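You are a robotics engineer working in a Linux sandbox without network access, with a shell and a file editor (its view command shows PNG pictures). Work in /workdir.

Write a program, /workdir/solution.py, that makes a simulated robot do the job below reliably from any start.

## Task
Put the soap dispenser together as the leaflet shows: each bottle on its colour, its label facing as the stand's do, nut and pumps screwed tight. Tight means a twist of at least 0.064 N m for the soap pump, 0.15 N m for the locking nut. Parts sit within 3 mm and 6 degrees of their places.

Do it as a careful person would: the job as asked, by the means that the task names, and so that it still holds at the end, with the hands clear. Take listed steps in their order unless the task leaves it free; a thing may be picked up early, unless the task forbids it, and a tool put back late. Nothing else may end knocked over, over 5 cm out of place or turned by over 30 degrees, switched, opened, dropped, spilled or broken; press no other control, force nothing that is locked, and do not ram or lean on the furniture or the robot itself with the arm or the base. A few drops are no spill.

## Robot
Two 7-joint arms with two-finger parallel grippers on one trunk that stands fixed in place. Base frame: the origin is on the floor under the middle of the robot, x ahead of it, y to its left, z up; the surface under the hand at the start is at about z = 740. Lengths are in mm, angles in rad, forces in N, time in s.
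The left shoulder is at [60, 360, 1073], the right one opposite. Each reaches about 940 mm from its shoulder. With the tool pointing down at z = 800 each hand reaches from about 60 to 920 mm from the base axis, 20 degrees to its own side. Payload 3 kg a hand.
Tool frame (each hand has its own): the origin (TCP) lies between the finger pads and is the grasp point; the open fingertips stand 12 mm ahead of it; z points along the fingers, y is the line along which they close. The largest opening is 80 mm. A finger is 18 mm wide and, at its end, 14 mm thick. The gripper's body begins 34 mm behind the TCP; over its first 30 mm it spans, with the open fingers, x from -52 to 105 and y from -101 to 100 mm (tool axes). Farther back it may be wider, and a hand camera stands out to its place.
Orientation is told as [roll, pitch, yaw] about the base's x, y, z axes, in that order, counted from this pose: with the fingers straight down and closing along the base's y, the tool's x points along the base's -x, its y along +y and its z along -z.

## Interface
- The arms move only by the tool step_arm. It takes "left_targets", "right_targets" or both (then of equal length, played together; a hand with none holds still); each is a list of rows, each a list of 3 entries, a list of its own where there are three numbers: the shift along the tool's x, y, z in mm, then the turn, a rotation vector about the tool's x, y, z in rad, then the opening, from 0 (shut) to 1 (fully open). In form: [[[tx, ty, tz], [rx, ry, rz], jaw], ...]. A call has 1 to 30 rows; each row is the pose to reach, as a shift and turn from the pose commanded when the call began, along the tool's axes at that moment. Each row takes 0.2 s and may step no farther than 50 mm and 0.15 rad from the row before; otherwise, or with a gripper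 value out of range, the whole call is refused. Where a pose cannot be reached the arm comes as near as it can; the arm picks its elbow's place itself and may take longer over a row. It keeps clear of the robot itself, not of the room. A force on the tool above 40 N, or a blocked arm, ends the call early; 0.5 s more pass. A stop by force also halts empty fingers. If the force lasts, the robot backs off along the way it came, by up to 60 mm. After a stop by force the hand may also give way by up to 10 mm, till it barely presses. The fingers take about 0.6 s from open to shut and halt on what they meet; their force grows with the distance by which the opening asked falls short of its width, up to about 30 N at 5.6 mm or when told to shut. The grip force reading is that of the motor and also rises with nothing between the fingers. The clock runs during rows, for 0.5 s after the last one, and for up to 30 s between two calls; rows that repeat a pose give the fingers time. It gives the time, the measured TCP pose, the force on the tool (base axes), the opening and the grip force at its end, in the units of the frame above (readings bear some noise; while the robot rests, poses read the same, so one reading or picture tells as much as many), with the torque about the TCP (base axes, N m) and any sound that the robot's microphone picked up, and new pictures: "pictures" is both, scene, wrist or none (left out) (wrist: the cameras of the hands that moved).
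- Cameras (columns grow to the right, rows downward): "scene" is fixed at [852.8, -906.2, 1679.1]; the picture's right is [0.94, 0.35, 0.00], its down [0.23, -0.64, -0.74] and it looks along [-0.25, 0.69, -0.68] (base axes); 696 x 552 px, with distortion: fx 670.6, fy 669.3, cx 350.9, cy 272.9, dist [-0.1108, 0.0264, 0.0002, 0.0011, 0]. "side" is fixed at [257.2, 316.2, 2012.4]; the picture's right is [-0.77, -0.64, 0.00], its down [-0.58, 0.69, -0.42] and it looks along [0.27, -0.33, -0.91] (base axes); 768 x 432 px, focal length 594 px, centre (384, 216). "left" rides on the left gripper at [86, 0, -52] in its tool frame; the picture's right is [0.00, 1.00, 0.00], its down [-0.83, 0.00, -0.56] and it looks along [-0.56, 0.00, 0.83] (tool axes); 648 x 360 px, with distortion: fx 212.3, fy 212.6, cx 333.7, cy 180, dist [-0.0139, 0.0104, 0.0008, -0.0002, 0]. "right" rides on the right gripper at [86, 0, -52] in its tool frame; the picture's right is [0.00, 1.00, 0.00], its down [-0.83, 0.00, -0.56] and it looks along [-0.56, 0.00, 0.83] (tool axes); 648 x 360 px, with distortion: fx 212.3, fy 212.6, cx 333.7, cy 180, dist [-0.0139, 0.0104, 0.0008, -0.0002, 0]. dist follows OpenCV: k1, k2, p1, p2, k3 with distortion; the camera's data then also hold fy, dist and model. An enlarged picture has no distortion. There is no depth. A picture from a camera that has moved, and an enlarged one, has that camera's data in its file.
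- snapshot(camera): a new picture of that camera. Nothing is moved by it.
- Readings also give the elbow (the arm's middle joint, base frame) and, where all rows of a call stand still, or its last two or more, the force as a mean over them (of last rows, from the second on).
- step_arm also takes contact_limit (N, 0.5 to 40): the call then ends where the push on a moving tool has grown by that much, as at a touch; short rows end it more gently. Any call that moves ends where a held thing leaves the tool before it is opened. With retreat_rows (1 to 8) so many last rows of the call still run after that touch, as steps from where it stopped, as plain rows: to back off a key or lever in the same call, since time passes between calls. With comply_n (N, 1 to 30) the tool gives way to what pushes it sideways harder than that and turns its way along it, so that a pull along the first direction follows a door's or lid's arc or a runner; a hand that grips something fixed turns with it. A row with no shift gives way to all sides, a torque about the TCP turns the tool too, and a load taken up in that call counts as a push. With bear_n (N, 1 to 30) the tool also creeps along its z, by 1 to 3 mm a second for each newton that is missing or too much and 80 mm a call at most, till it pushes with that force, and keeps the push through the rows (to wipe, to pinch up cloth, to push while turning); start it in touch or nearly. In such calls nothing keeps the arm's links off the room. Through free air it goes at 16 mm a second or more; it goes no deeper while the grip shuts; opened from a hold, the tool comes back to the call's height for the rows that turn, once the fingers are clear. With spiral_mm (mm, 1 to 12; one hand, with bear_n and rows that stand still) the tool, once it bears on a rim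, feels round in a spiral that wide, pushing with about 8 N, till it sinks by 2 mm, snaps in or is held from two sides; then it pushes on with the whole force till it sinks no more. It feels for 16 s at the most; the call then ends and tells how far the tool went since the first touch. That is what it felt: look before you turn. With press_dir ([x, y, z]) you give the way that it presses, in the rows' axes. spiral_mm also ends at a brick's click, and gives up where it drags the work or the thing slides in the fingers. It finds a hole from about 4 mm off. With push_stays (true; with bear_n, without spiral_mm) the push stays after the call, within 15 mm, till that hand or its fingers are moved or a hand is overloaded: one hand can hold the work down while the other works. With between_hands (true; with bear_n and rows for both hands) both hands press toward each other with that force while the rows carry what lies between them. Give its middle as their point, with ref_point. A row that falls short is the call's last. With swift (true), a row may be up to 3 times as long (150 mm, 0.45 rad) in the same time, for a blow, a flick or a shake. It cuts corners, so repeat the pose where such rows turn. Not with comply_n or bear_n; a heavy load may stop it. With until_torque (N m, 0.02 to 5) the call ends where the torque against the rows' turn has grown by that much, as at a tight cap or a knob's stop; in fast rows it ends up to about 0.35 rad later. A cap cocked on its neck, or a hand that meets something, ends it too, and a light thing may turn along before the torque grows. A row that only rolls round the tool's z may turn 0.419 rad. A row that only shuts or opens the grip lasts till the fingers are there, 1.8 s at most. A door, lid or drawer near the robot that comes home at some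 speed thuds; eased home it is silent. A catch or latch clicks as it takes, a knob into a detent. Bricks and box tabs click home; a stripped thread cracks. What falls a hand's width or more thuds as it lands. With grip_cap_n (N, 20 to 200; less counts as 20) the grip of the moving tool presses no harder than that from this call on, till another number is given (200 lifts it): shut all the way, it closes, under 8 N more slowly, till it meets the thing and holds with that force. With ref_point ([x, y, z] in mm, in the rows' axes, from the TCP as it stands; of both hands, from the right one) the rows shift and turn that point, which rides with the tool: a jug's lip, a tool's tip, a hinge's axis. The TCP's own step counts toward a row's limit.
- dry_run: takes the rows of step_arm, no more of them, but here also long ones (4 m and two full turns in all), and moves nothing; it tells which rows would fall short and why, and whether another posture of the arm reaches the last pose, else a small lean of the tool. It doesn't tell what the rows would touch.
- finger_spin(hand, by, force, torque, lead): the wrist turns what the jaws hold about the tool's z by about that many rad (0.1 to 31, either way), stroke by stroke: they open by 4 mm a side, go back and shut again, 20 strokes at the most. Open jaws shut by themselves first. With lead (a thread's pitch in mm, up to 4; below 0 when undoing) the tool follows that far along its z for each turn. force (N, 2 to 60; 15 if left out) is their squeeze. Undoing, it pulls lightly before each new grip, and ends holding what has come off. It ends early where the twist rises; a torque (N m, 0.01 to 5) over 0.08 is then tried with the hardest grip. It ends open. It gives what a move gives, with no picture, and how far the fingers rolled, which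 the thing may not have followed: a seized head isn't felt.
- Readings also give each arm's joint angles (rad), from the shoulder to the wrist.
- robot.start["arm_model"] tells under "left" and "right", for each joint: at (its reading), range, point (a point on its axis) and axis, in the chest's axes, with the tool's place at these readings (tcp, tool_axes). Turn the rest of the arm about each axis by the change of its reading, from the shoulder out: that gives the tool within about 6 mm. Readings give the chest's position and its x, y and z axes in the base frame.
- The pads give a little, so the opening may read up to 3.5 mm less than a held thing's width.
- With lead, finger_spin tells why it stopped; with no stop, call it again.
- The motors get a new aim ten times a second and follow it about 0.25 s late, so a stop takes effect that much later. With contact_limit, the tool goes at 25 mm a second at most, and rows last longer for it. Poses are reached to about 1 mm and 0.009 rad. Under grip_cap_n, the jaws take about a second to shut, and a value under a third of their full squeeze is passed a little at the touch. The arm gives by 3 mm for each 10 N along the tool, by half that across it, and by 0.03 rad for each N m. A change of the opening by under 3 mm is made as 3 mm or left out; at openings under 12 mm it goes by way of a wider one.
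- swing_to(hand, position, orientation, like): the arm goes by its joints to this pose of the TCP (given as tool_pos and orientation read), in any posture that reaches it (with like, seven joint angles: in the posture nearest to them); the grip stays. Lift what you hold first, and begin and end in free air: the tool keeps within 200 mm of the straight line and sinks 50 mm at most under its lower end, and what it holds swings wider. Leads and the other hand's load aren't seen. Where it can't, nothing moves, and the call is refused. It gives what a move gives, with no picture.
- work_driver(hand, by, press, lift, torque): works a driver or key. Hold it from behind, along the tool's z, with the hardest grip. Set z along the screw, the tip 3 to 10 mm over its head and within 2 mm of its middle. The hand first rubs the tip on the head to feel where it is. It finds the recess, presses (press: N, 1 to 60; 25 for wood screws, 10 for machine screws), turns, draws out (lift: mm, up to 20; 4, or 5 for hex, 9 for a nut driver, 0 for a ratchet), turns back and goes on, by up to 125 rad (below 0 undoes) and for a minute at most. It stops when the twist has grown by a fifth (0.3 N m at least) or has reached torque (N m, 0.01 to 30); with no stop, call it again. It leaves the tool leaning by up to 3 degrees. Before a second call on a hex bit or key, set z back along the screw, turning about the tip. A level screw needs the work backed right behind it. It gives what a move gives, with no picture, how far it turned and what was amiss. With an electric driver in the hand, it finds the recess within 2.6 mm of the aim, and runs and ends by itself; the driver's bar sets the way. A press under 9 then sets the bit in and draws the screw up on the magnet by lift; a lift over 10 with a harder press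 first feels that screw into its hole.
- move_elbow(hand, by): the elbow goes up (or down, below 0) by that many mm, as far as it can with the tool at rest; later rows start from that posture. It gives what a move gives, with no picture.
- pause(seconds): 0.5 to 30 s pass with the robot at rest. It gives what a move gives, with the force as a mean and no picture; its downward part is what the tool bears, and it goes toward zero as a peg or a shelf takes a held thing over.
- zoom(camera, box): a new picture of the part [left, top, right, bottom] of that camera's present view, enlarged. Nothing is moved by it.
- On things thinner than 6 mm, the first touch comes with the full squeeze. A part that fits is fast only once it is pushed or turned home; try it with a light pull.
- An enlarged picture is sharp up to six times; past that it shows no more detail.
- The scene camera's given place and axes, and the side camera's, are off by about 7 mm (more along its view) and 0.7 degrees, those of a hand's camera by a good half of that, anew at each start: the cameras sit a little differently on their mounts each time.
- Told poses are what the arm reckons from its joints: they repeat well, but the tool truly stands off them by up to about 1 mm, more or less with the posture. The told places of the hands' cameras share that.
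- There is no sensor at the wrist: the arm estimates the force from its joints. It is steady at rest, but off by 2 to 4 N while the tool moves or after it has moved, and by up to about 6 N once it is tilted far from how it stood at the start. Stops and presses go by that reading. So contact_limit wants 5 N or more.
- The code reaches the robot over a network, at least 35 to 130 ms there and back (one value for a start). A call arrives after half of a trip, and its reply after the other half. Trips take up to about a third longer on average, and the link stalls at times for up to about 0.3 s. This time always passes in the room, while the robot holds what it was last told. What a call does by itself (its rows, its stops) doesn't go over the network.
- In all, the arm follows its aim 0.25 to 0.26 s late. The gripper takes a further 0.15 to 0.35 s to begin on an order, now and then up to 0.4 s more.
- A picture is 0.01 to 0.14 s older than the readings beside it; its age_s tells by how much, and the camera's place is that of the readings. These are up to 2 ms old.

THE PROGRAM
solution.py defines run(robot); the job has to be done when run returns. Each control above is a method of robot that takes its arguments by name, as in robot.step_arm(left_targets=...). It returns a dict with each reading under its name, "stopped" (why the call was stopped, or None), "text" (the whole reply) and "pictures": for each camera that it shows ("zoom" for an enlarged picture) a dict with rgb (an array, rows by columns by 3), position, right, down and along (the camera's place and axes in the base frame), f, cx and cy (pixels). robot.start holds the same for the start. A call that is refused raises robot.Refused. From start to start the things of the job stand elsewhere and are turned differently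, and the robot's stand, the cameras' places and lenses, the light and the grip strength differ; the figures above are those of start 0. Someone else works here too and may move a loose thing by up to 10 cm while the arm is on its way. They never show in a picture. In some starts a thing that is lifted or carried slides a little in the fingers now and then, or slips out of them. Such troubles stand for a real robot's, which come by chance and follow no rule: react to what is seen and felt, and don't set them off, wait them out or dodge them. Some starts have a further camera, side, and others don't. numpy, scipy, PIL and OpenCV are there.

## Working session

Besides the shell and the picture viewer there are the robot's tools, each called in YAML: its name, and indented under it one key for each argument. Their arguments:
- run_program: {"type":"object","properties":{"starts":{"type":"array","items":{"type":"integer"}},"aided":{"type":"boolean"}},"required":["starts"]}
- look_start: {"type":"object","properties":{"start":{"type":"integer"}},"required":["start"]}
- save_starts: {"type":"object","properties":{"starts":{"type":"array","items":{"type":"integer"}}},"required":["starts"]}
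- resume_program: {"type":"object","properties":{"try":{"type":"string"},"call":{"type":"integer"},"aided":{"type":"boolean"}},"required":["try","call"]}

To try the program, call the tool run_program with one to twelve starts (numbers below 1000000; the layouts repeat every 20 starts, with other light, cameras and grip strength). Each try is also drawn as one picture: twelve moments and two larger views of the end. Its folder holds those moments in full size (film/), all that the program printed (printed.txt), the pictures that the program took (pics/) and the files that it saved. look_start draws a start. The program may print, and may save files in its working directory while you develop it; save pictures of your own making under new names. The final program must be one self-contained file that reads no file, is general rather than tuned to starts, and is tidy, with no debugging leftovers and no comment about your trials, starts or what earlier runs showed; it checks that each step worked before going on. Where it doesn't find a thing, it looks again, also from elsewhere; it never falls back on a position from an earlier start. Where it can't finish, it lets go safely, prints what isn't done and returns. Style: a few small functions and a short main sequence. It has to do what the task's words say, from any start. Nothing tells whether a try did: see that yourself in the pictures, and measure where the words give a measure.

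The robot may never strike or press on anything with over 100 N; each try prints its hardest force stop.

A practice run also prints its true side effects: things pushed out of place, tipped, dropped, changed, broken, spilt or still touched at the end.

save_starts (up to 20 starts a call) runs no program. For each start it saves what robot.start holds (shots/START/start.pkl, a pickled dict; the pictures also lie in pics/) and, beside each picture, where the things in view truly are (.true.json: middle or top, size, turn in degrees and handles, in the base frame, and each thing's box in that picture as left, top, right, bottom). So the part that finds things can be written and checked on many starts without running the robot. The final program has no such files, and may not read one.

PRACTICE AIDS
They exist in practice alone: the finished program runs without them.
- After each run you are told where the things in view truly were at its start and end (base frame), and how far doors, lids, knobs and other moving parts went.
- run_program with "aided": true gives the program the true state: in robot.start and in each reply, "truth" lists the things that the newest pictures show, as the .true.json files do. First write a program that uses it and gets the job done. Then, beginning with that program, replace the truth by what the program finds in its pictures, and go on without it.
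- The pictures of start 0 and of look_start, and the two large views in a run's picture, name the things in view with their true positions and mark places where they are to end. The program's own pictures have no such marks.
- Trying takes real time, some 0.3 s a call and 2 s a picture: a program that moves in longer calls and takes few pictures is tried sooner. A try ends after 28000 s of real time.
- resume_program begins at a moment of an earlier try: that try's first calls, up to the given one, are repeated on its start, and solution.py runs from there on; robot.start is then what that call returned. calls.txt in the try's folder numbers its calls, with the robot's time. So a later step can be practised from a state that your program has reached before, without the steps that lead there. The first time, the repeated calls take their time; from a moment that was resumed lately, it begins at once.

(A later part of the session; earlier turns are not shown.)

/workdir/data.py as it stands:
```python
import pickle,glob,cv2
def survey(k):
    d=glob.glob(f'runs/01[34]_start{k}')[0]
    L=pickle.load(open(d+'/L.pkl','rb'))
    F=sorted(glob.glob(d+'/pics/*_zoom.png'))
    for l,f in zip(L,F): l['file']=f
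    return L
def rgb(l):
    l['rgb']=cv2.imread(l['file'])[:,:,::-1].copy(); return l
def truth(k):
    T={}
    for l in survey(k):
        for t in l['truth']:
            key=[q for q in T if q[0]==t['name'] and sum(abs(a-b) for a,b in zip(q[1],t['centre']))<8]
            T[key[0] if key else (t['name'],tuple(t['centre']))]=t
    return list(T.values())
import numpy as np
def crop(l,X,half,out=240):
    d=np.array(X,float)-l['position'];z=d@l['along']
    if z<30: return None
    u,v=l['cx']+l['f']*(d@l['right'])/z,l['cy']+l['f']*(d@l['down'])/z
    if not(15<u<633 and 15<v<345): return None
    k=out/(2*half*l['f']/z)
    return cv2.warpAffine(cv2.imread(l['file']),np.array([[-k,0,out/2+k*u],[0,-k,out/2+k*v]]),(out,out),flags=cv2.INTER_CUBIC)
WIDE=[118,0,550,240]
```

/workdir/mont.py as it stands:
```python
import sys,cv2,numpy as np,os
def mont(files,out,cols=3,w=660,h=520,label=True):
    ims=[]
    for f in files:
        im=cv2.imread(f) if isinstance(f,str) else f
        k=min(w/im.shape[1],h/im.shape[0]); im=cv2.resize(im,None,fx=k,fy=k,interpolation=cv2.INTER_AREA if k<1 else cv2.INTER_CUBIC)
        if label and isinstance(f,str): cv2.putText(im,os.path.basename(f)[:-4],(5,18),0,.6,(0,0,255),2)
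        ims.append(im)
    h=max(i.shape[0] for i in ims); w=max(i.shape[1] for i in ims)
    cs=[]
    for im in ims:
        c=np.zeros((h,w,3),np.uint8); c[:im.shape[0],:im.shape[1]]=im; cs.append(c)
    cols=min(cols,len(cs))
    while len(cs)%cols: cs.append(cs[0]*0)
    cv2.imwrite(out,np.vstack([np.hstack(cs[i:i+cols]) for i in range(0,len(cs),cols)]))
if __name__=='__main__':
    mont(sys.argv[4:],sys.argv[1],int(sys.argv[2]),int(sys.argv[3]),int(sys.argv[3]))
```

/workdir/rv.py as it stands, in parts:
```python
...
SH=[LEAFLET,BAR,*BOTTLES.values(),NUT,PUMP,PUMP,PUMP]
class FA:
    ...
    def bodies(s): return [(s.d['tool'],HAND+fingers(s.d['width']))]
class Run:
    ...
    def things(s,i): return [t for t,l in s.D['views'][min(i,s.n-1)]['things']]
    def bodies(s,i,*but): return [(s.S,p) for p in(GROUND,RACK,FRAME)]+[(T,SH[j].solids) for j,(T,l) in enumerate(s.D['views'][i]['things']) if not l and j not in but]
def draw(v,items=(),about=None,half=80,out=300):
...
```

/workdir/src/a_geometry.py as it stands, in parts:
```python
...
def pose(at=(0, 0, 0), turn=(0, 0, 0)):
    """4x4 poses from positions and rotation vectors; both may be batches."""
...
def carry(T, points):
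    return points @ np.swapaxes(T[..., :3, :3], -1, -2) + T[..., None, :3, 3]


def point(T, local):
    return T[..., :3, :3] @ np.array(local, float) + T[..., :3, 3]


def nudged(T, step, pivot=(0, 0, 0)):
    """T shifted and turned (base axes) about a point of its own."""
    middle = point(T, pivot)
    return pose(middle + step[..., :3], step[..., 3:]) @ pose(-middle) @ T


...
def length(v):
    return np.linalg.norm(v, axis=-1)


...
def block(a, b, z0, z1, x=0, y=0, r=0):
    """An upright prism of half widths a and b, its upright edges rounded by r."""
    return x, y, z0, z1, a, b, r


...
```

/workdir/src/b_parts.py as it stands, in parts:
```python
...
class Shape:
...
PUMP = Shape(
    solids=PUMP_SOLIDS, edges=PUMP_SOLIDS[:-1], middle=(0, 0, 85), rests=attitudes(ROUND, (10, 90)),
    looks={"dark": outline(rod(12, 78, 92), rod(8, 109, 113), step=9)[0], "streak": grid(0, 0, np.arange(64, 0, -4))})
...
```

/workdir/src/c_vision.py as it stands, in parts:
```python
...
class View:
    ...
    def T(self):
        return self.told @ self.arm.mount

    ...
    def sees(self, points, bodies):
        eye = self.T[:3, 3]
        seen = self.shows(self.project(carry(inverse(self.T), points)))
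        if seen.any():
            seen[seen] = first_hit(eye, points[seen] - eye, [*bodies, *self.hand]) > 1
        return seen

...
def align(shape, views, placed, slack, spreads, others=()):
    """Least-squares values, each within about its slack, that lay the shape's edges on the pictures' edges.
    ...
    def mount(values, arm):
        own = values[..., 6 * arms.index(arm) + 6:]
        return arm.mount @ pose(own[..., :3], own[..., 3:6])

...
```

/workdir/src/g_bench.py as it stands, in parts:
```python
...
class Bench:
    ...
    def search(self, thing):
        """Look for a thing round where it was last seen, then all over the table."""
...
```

View /workdir/o.png

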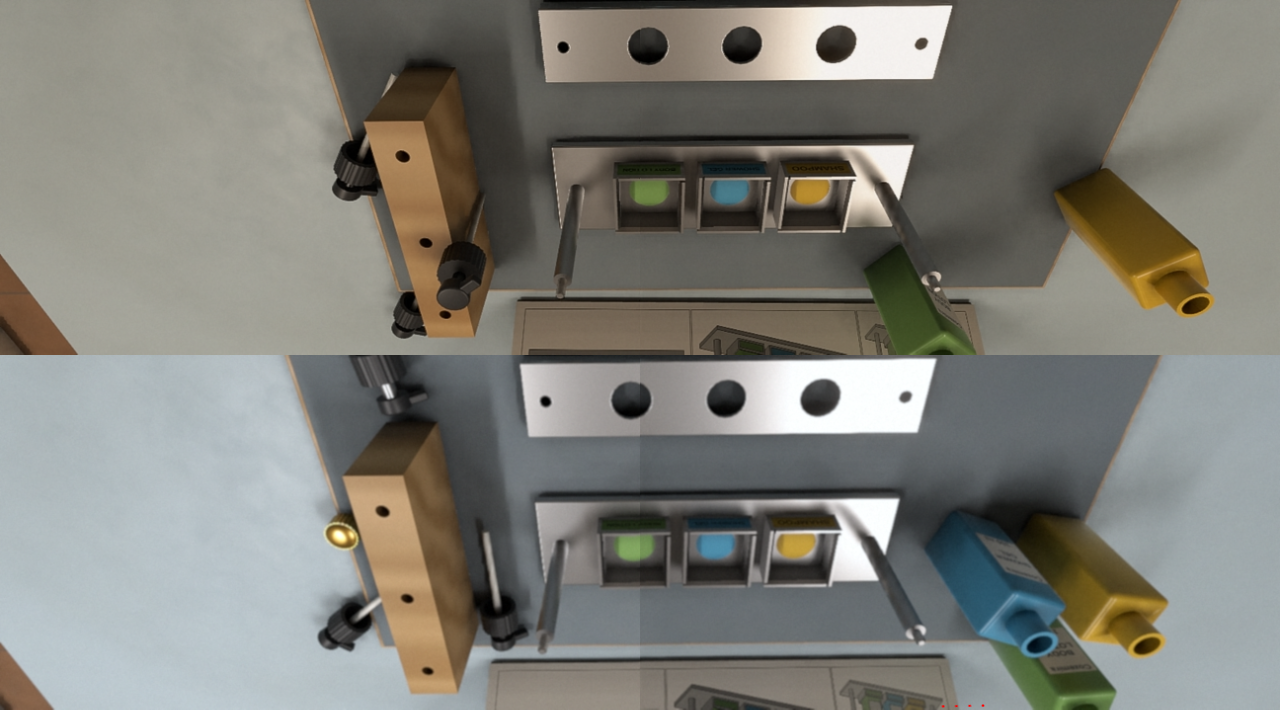

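```bash
cd /workdir && cat > t15.py <<'EOF'
from rv import *
def pads(w,a=8.7,y0=.3,y1=9.5,z0=-6,z1=8.3):
    f=[block(a,(y1-y0)/2,z0,z1,y=s*(w/2+(y0+y1)/2)) for s in(-1,1)];return Shape(f,f,(0,0,0),{},None)
TR={20:(655,-40),21:(655,110),22:(755,110),23:(655,-90),24:(655,-40),25:(655,10),27:(705,110),28:(655,-40)}
ims=[]
for k in TR:
    R=Run(f'019_start{k}')
    for h in('left','right'):
        V=[]
        for i in range(43,R.n):
            d=R.D['views'][i]
            if d['hand']==h and d['load'] is None and not d['wide']:
                v=R[i];v.hand=[]
                if v.sees(carry(d['tool'],pads(d['width']).hull),[]).mean()>.9: V.append(v)
            if len(V)>5: break
        if not V: continue
        o=np.array([np.r_[align(pads(v.d['width']),[v],lambda s,v:(v.d['tool']@pose(s[...,:3]),v.T),(3,3,3),(3,2,1.5,1,.7,.5,.4,.3,.2))] for v in V]);st=np.median(o,0)[:3]
        print(k,h[0],len(V),'mount',V[0].arm.mount[:3,3],'fingers in cam',st@V[0].d['tool'][:3,:3].T@V[0].T[:3,:3],o.std(0),np.median(o[:,3]).round(2))
        if k in(24,20): ims+=[draw(v,[(pads(v.d['width']),v.d['tool']@pose(st))],v.d['tool'][:3,3],45,640)[180:460] for v in V[:1]]
cv2.imwrite('o.png',np.vstack([np.hstack(ims[k:k+2]) for k in(0,2)]))
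EOF
python3 t15.py
```

```text
20 l 4 mount [ 0.38 -0.55  1.9 ] fingers in cam [0.63 0.99 1.12] [0.22 0.15 0.3  0.05] 0.51
20 r 3 mount [-1.64 -0.14  0.73] fingers in cam [-0.04 -0.29  0.86] [0.23 0.08 0.48 0.01] 0.48
21 l 6 mount [-0.67 -2.95  2.1 ] fingers in cam [ 0.11 -1.62  1.  ] [0.24 0.15 0.25 0.05] 0.49
21 r 1 mount [-1.86 -1.33 -0.9 ] fingers in cam [-0.61 -0.33  2.12] [0. 0. 0. 0.] 0.48
22 l 3 mount [ 1.48 -1.62  0.37] fingers in cam [0.34 0.5  0.39] [0.14 0.15 0.22 0.03] 0.53
23 l 2 mount [5.55 3.16 7.37] fingers in cam [-0.2  -0.67  1.63] [0.13 0.05 0.2  0.  ] 0.54
24 l 3 mount [-0.68  3.27  9.98] fingers in cam [-0.41  1.21  0.89] [0.19 0.36 0.45 0.05] 0.54
25 l 4 mount [ 2.9  -1.36 -5.88] fingers in cam [-0.17 -0.58  1.8 ] [0.34 0.14 0.09 0.08] 0.53
27 l 2 mount [ 1.07 -4.3   2.9 ] fingers in cam [ 0.95  0.48 -0.04] [0.1  0.04 0.   0.  ] 0.54
28 l 3 mount [-1.07  4.41 -5.17] fingers in cam [ 0.81 -0.32  2.07] [0.17 0.08 0.09 0.01] 0.56Traceback (most recent call last):
  File "/workdir/t15.py", line 20, in <module>
    cv2.imwrite('o.png',np.vstack([np.hstack(ims[k:k+2]) for k in(0,2)]))
                        ~~~~~~~~~^^^^^^^^^^^^^^^^^^^^^^^^^^^^^^^^^^^^^^^
    return _nx.concatenate(arrs, 0, dtype=dtype, casting=casting)
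           ~~~~~~~~~~~~~~~^^^^^^^^^^^^^^^^^^^^^^^^^^^^^^^^^^^^^^^
ValueError: all the input array dimensions except for the concatenation axis must match exactly, but along dimension 1, the array at index 0 has size 1280 and the array at index 1 has size 640
```

View /workdir/o.png

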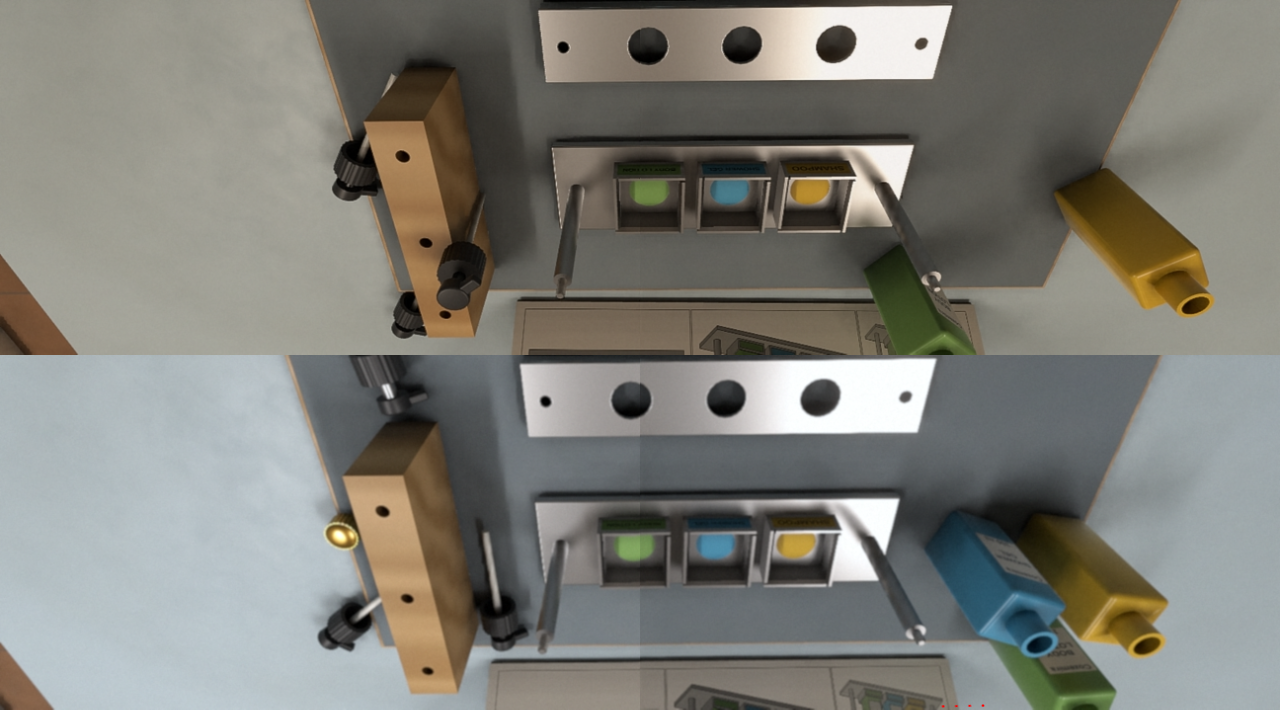

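```bash
cd /workdir && cat off.py | head -30; cat > t16.py <<'EOF'
from rv import *
import rv,re
MID={1:(0,0,7.5),2:(0,0,60.3),3:(0,0,60.3),4:(0,0,60.3),5:(0,0,8.5),6:(-3.5,0,58)}
KEY={'bar':1,'yellow':2,'blue':3,'green':4,'nut':5,'pump':6}
def cases(pat,kind):
    for d in sorted(glob.glob(f'runs/{pat}')):
        R=Run(d[5:]);cnt={}
        for l in open(d+'/log.txt'):
            m=re.search(r'refit '+kind+r' (?:locking )?(\w+).* v \[(\d+), (\d+)\] share (\S+) \[(.*?)\].*TRUE \[(.*?)\]',l)
            if not m or float(m[4])<.45: continue
            j=KEY[m[1]];a,b=int(m[2]),int(m[3]);c=np.array(m[6].split(','),float);e=np.array(m[5].split(),float)
            cnt[j]=cnt.get(j,0)+1
            if cnt[j]>(1 if j<5 else 3): continue
            jj=j if j<6 else min((6,7,8),key=lambda k:length(point(R.things(a)[k],PUMP.middle)-e))
            yield d,j,R.things(a)[jj],[R[a],R[b]],R.bodies(a,jj),c
def fit2(shape,T,views,others,slack,sc):
    def placed(s,v):
        S=np.eye(4)*np.stack([1+s[...,6]]*3+[1+0*s[...,6]],-1)[...,None]
        return nudged(T,s[...,:6],shape.middle)@pose(shape.middle)@S@pose(np.negative(shape.middle)),v.T
    s,sh=align(shape,views,placed,(*slack,sc),(3,2,2,1.4,1,.7,.5,.4),others)
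    return nudged(T,s[:6],shape.middle),s[6]
if __name__=='__main__':
  C=[*cases('015*','close_in'),*cases('019*','close_in')]
  for name,sl,sc in(('plain',(3,3,1.5,.06,.06,.1),1e-6),('scale',(3,3,1.5,.06,.06,.1),.02),('scale tight',(1,1,.15,.03,.03,.1),.01)):
    for grp in((1,),(2,3,4),(5,),(6,)):
        E=[]
        for d,j,T,V,B,c in C:
            if j in grp:
                T2,s=fit2(SH[j],T,V,B,sl,sc);E.append([*(point(T2,MID[j])-c)@V[1].d['tool'][:3,:3],100*s])
        print(name,grp,len(E),np.mean(E,0),np.std(E,0),np.abs(E).max(0))
EOF
python3 t16.py
```

```text
import os
os.environ['OPENBLAS_NUM_THREADS']='1'
import time,sys
from data import *
from mont import mont
for f in ('a_geometry','b_parts','c_vision','d_arm','e_plan'): exec(compile(open(f'src/{f}.py').read(),f'src/{f}.py','exec'))
np.set_printoptions(suppress=True,linewidth=200,precision=2)
class FakeArm:
    def __init__(s,n): s.name=n; s.mount=pose()
    def bodies(s): return []
def views_of(k,pick=lambda l:l['box']==WIDE):
    arms={n:FakeArm(n) for n in('left','right')};V=[]
    for l in survey(k):
        if pick(l): v=View(rgb(l),arms[l['hand']],l['box']==WIDE);v.l=l;V.append(v)
    return V,list(arms.values())
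def true_stand(k): return pose([t['centre'][:2] for t in truth(k) if 'stand' in t['name']][0]+[751])
def draw(v,items,k=1.5,about=None,half=80,out=300):
    a=cv2.resize(v.rgb[:,:,::-1],None,fx=k,fy=k);o=np.zeros(2)+(k-1)/2
    if about is not None:
        l=point(inverse(v.T),about);u=v.project(l)
        if not v.shows(u): return None
        k=out/(2*half*v.f/l[2]);o=out/2-k*u
        a=cv2.warpAffine(v.rgb[:,:,::-1],np.array([[k,0,o[0]],[0,k,o[1]]]),(out,out),flags=cv2.INTER_CUBIC)
    eye=v.T[:3,3]
    for sh,T in items:
        P=carry(T,sh.contour(point(inverse(T),eye))[0]);ok=first_hit(eye,P-eye,[(t,s.solids) for s,t in items]+list(v.hand))>1
        for p in v.project(carry(inverse(v.T),P[ok])):
            if v.shows(p): cv2.circle(a,tuple(np.round((p*k+o)*8).astype(int)),6,(0,0,255),-1,cv2.LINE_AA,3)
    return a
def calibrated(k,pick=lambda l:l['box']==WIDE):
plain (1,) 11 [ 3.74 -0.93 -1.01 -0.  ] [12.5   4.34  0.82  0.  ] [43.24 14.6   1.93  0.  ]
plain (2, 3, 4) 33 [ 0.53 -0.04 -1.21 -0.  ] [1.03 0.49 0.7  0.  ] [2.99 1.21 2.78 0.  ]
plain (5,) 29 [ 1.84 -0.15 -2.85  0.  ] [0.91 0.57 0.97 0.  ] [3.82 1.16 4.69 0.  ]
plain (6,) 12 [-0.63 -0.14  0.29 -0.  ] [0.48 0.55 0.94 0.  ] [1.74 0.98 2.09 0.  ]
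scale (1,) 11 [ 4.01 -0.92 -1.52 -0.49] [12.82  4.25  1.56  0.78] [44.49 14.32  4.91  2.05]
scale (2, 3, 4) 33 [-0.47  0.02 -0.58  0.36] [1.64 0.67 1.98 1.03] [4.23 1.47 8.35 2.47]
scale (5,) 29 [ 0.86 -0.16 -1.47  2.52] [1.02 0.55 1.22 1.47] [3.06 1.18 4.1  5.5 ]
scale (6,) 12 [-0.25 -0.11 -0.44 -1.11] [0.54 0.52 0.96 0.48] [1.63 0.88 1.71 2.01]
scale tight (1,) 11 [ 3.65 -0.91 -0.75 -0.14] [12.51  4.26  0.42  0.36] [43.19 14.36  1.27  0.9 ]
scale tight (2, 3, 4) 33 [-0.08 -0.03 -0.74  0.43] [0.85 0.49 1.11 0.63] [2.47 1.17 6.28 2.26]
scale tight (5,) 29 [ 1.06 -0.15 -1.76  1.76] [1.1  0.55 1.11 1.12] [3.04 1.15 4.04 3.48]
scale tight (6,) 12 [-0.34 -0.11 -0.18 -0.76] [0.31 0.52 0.94 0.48] [0.95 0.82 2.47 1.51]
```

```bash
cd /workdir && wc -l src/*
```

```text
  104 src/a_geometry.py
  120 src/b_parts.py
  257 src/c_vision.py
   71 src/d_arm.py
  235 src/e_plan.py
  136 src/f_robot.py
  171 src/g_bench.py
  296 src/h_work.py
 1390 total
```

```bash
cd /workdir && cat src/a_*.py src/b_*.py
```

```text
"""Assemble the soap dispenser: bottles, locking bar, nut, pumps. Lengths in mm, angles in rad."""
from contextlib import suppress
from dataclasses import dataclass, field, replace
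from functools import cached_property
from itertools import permutations

import cv2
import numpy as np
from scipy import ndimage
from scipy.spatial.transform import Rotation

# ---------------------------------------------------------------- geometry

X, Y, Z = np.eye(3)


def pose(at=(0, 0, 0), turn=(0, 0, 0)):
    """4x4 poses from positions and rotation vectors; both may be batches."""
    at, turn = np.broadcast_arrays(np.array(at, float), np.array(turn, float))
    T = np.zeros(at.shape[:-1] + (4, 4))
    T[..., :3, :3] = Rotation.from_rotvec(turn.reshape(-1, 3).copy()).as_matrix().reshape(at.shape + (3,))
    T[..., :3, 3], T[..., 3, 3] = at, 1
    return T


def spun(axis, angle):
    return pose(turn=np.multiply.outer(angle, axis))


def inverse(T):
    return np.linalg.inv(T)


def turn_of(R):
    return Rotation.from_matrix(R[..., :3, :3]).as_rotvec()


def carry(T, points):
    return points @ np.swapaxes(T[..., :3, :3], -1, -2) + T[..., None, :3, 3]


def point(T, local):
    return T[..., :3, :3] @ np.array(local, float) + T[..., :3, 3]


def nudged(T, step, pivot=(0, 0, 0)):
    """T shifted and turned (base axes) about a point of its own."""
    middle = point(T, pivot)
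    return pose(middle + step[..., :3], step[..., 3:]) @ pose(-middle) @ T


def wrapped(angle):
    return (angle + np.pi) % (2 * np.pi) - np.pi


def length(v):
    return np.linalg.norm(v, axis=-1)


def unit(v):
    return v / np.maximum(length(v), 1e-9)[..., None]


def block(a, b, z0, z1, x=0, y=0, r=0):
    """An upright prism of half widths a and b, its upright edges rounded by r."""
    return x, y, z0, z1, a, b, r


def rod(r, z0, z1, x=0, y=0):
    return block(r, r, z0, z1, x, y, r)


def distance(points, bodies):
    """Signed distance from points to the nearest of the bodies, each a pose and its prisms."""
    best = np.full(points.shape[:-1], 1e3, np.float32)
    for T, prisms in bodies:
        px, py, pz = np.moveaxis(((points - T[:3, 3]) @ T[:3, :3]).astype(np.float32), -1, 0).copy()
        for x, y, z0, z1, a, b, r in prisms:
            u, v = abs(px - x) - (a - r), abs(py - y) - (b - r)
            side = np.sqrt(u.clip(0) ** 2 + v.clip(0) ** 2) + np.maximum(u, v).clip(None, 0) - r
            end = np.maximum(z0 - pz, pz - z1)
            gap = np.sqrt(side.clip(0) ** 2 + end.clip(0) ** 2) + np.maximum(side, end).clip(None, 0)
            best = np.minimum(best, gap)
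    return best


def first_hit(origin, rays, bodies, grow=-0.7):
    """How many ray lengths from the origin each ray meets one of the bodies."""
    best = np.full(len(rays), np.inf, np.float32)
    for T, prisms in bodies:
        x, y, z0, z1, a, b, r = np.float32(prisms).T[..., None]
        ox, oy, oz = np.float32((origin - T[:3, 3]) @ T[:3, :3])
        dx, dy, dz = np.float32(T[:3, :3].T @ rays.T + 1e-7)
        near, far, inset = 0, np.inf, 0.3 * r * (r < a) - grow
        for start, way, half in ((x - ox, dx, a - inset), (y - oy, dy, b - inset), ((z0 + z1) / 2 - oz, dz, (z1 - z0) / 2 + grow)):
            middle, reach = start / way, half / abs(way)
            near, far = np.maximum(near, middle - reach), np.minimum(far, middle + reach)
        flat = dx ** 2 + dy ** 2
        middle = ((x - ox) * dx + (y - oy) * dy) / flat
        square = (np.where(r < a, a + b, r + grow) ** 2 - ((x - ox) * dy - (y - oy) * dx) ** 2 / flat) / flat
        reach = np.sqrt(np.maximum(square, 0))
        near, far = np.maximum(near, middle - reach), np.minimum(far, middle + reach)
        best = np.minimum(best, np.where((near < far) & (near > 0), near, np.inf).min(0))
    return best


# ---------------------------------------------------------------- the parts' drawings

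def outline(*prisms, step=6):
    """Points round the ends of prisms, and the tangents there."""
    points, tangents = [], []
    for x, y, z0, z1, a, b, r in prisms:
        if r == a:
            angle = np.linspace(0, 2 * np.pi, max(6, int(6.3 * r / step)), endpoint=False)
            along = np.c_[-np.sin(angle), np.cos(angle), 0 * angle]
            ring = r * np.cross(along, Z)
        else:
            sides = [(s * way + side * out, way) for way, half, out in ((X, a - r, b * Y), (Y, b - r, a * X))
                     for side in (-1, 1) for s in np.linspace(-half, half, min(int(2 * half / step), 20) + 3)[1:-1]]
            ring, along = map(np.array, zip(*sides))
        for z in {z0, z1}:
            points.append(ring + (x, y, z))
            tangents.append(along)
    return np.vstack(points), np.vstack(tangents)


def grid(*axes):
    return np.stack(np.meshgrid(*axes, indexing="ij"), -1).reshape(-1, len(axes)).astype(float)


def attitudes(yaws, tilts=0, rolls=0):
    """All combinations of these angles (degrees) as poses."""
    return pose(turn=Rotation.from_euler("ZYZ", grid(yaws, tilts, rolls), degrees=True).as_rotvec())


@dataclass
class Mark:
    """What tells apart the attitudes in which a part has the same outline."""
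    facing: np.ndarray
    points: np.ndarray
    around: np.ndarray
    paler: float            # the logarithm of how much paler than their surroundings the points are
    turns: np.ndarray


@dataclass(eq=False)
class Shape:
    solids: list            # prisms that fill it
    edges: list             # prisms whose edges show; those of no height are lines on it
    middle: tuple           # a point that has the first of its looks
    looks: dict             # points of it by what they look like
    rests: np.ndarray       # attitudes in which it may be found
    flat: bool = False      # whether it only ever turns about the vertical
    shading: float = 1.0    # how much brightness counts beside colour at its edges
    mark: Mark = None

    def __post_init__(self):
        self.rims, self.hull = outline(*self.edges, step=2.5), outline(*self.solids)[0]

    def contour(self, eye):
        """Edge points and their tangents as seen from the eye, all in the part's frame."""
        points, tangents = [self.rims[0]], [self.rims[1]]
        for x, y, z0, z1, a, b, r in self.edges:
            heights = np.outer(np.linspace(z0, z1, min(int(z1 - z0) // 2, 20) + 2)[1:-1], Z)
            corners = np.array([(x + i * (a - r), y + j * (b - r), 0) for i in (-1, 1) for j in (-1, 1)])
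            bearing = np.cross(corners.mean(0) - eye, unit((corners - eye) * (1, 1, 0)))[:, 2]
            for side, corner in ((1, corners[bearing.argmax()]), (-1, corners[bearing.argmin()])):
                points.append(corner + side * r * unit(np.cross(Z, corner - eye)) + heights)
                tangents.append(0 * heights + Z)
        return np.vstack(points), np.vstack(tangents)


HUES = {"yellow": (34, 55, 0.45), "blue": (185, 215, 0.3), "green": (68, 115, 0.25)}
PLACES = (62, 0, -62)
ROUND = np.arange(0, 360, 15)

POSTS = [rod(6, 10, 111.4, y=118), rod(6, 10, 111.4, y=-118), rod(3, 111.4, 125, y=-118)]
GROUND = [block(400, 640, -300, -10.6, -55), block(150, 290, -11, 0, -30)]
RACK = [block(95, 18, 0, 78, -5, -215)]
FRAME = [block(40, 135, 0, 10), rod(3, 111, 120, y=118), *POSTS, *(block(2, 88, 10, 30, x) for x in (-24, 24)),
         *(block(24, 2, 10, 30, y=y + wall) for y in PLACES for wall in (-24, 24))]
STAND = Shape(
    solids=GROUND + RACK + FRAME,
    edges=[block(40, 135, 10, 10), *POSTS, *(rod(15, 11, 11, y=y) for y in PLACES),
           block(95, 18, 78, 78, -5, -215), *(rod(3.6, 78, 78, x, -215) for x in (-75, -5, 65))],
    middle=(0, 0, 11), rests=attitudes(np.arange(-60, 61, 5)), flat=True,
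    looks={"paint": grid((0, 6, 11), np.add.outer(PLACES, (-8, 0, 8)).ravel(), 11),
           "plain": grid((-10, 5, 20), (-104, -84, -40, -22, 22, 40, 84, 104), 11),
           "wood": grid(np.arange(-90, 90, 17), (-226, -204), 78)})
LEAFLET = Shape(
    solids=[block(3, 211, 0, 308, 2)], edges=[block(0.5, 210, 0, 306)],
    middle=(0, 0, 15), rests=attitudes(np.arange(-15, 16, 3), 30), flat=True,
    looks={"paper": np.r_[grid(0, np.arange(-200, 201, 40), 14), grid(0, (-203, 203), np.arange(20, 120, 12))],
           "plain": np.r_[grid(-9, np.arange(-200, 201, 40), 0), grid(0, (-220, 220), np.arange(5, 50, 5))]})
BAR_TOP = [block(25.6, 132, 15, 15), *(rod(13, 15, 15, y=y) for y in PLACES)]
BAR = Shape(
    solids=[block(26, 132, 0, 15)], edges=[*BAR_TOP, *(rod(4, 15, 15, y=y) for y in (-118, 118))],
    middle=(13, 0, 15), rests=attitudes(np.arange(0, 180, 5)), flat=True, looks={"edge": outline(*BAR_TOP, step=14)[0]})
NECK = rod(11, 100, 121)
LABEL = Mark(-X, grid(-21, (-12, -4, 4, 12), np.arange(32, 76, 8)), grid(-21, (-12, -4, 4, 12), (8, 16, 86, 92)), 0.8,
             attitudes(ROUND[::6]))
BOTTLES = {colour: Shape(
    solids=[block(21, 21, 0, 99, r=3), NECK], edges=[block(20.5, 20.5, 3, 99, r=4), NECK, rod(8, 121, 121)],
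    middle=(0, 0, 50), rests=attitudes(ROUND, (0, 90)), shading=0.6, mark=LABEL,
    looks={colour: np.r_[grid((-17, 17), (-17, 17), np.arange(5, 96, 15)), grid((-5, 5), (-5, 5), (10, 90, 116))]})
    for colour in HUES}
BORE = Mark(-Z, outline(rod(1.5, 0, 0))[0], outline(rod(5, 0, 0), rod(8, 0, 0), step=3)[0], -0.2, np.array([pose(), pose(15 * Z, np.pi * X)]))
NUT = Shape(
    solids=[rod(12.2, 0, 15), rod(7, 15, 17)], edges=[rod(11.7, 0, 15)], middle=(0, 0, 7.5), shading=0.15, mark=BORE,
    rests=np.r_[attitudes(0), attitudes(ROUND[::4], 40), attitudes(ROUND[:12:2], 90)],
    looks={"brass": outline(rod(9, 3, 12))[0]})
PUMP_SOLIDS = [rod(2.5, 0, 75), rod(15, 75, 94.3), rod(3.8, 94.3, 106.4), rod(10.4, 106.4, 116), block(6, 4, 109, 115, -16)]
PUMP = Shape(
    solids=PUMP_SOLIDS, edges=PUMP_SOLIDS[:-1], middle=(0, 0, 85), rests=attitudes(ROUND, (10, 90)),
    looks={"dark": outline(rod(12, 78, 92), rod(8, 109, 113), step=9)[0], "streak": grid(0, 0, np.arange(64, 0, -4))})
NOZZLE = Shape(solids=PUMP_SOLIDS, edges=PUMP_SOLIDS[-1:], middle=(0, 0, 111), rests=attitudes(np.arange(0, 360, 6)), looks={})

HAND = [block(20, 101, -108, -34), block(11, 15, -80, -45, -41), block(14, 12, -82, -48, 94), block(35, 12, -125, -66, 55),
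        rod(44, -280, -107), block(24, 101, -150, -100)]


def fingers(opening):
    return [block(a, b, z0, z1, y=side * (opening / 2 + y)) for side in (-1, 1)
            for a, b, z0, z1, y in ((9, 7, -6, 12, 7), (9.5, 6, -16, -4, 13), (10.5, 9, -34, -15, 16))]
```

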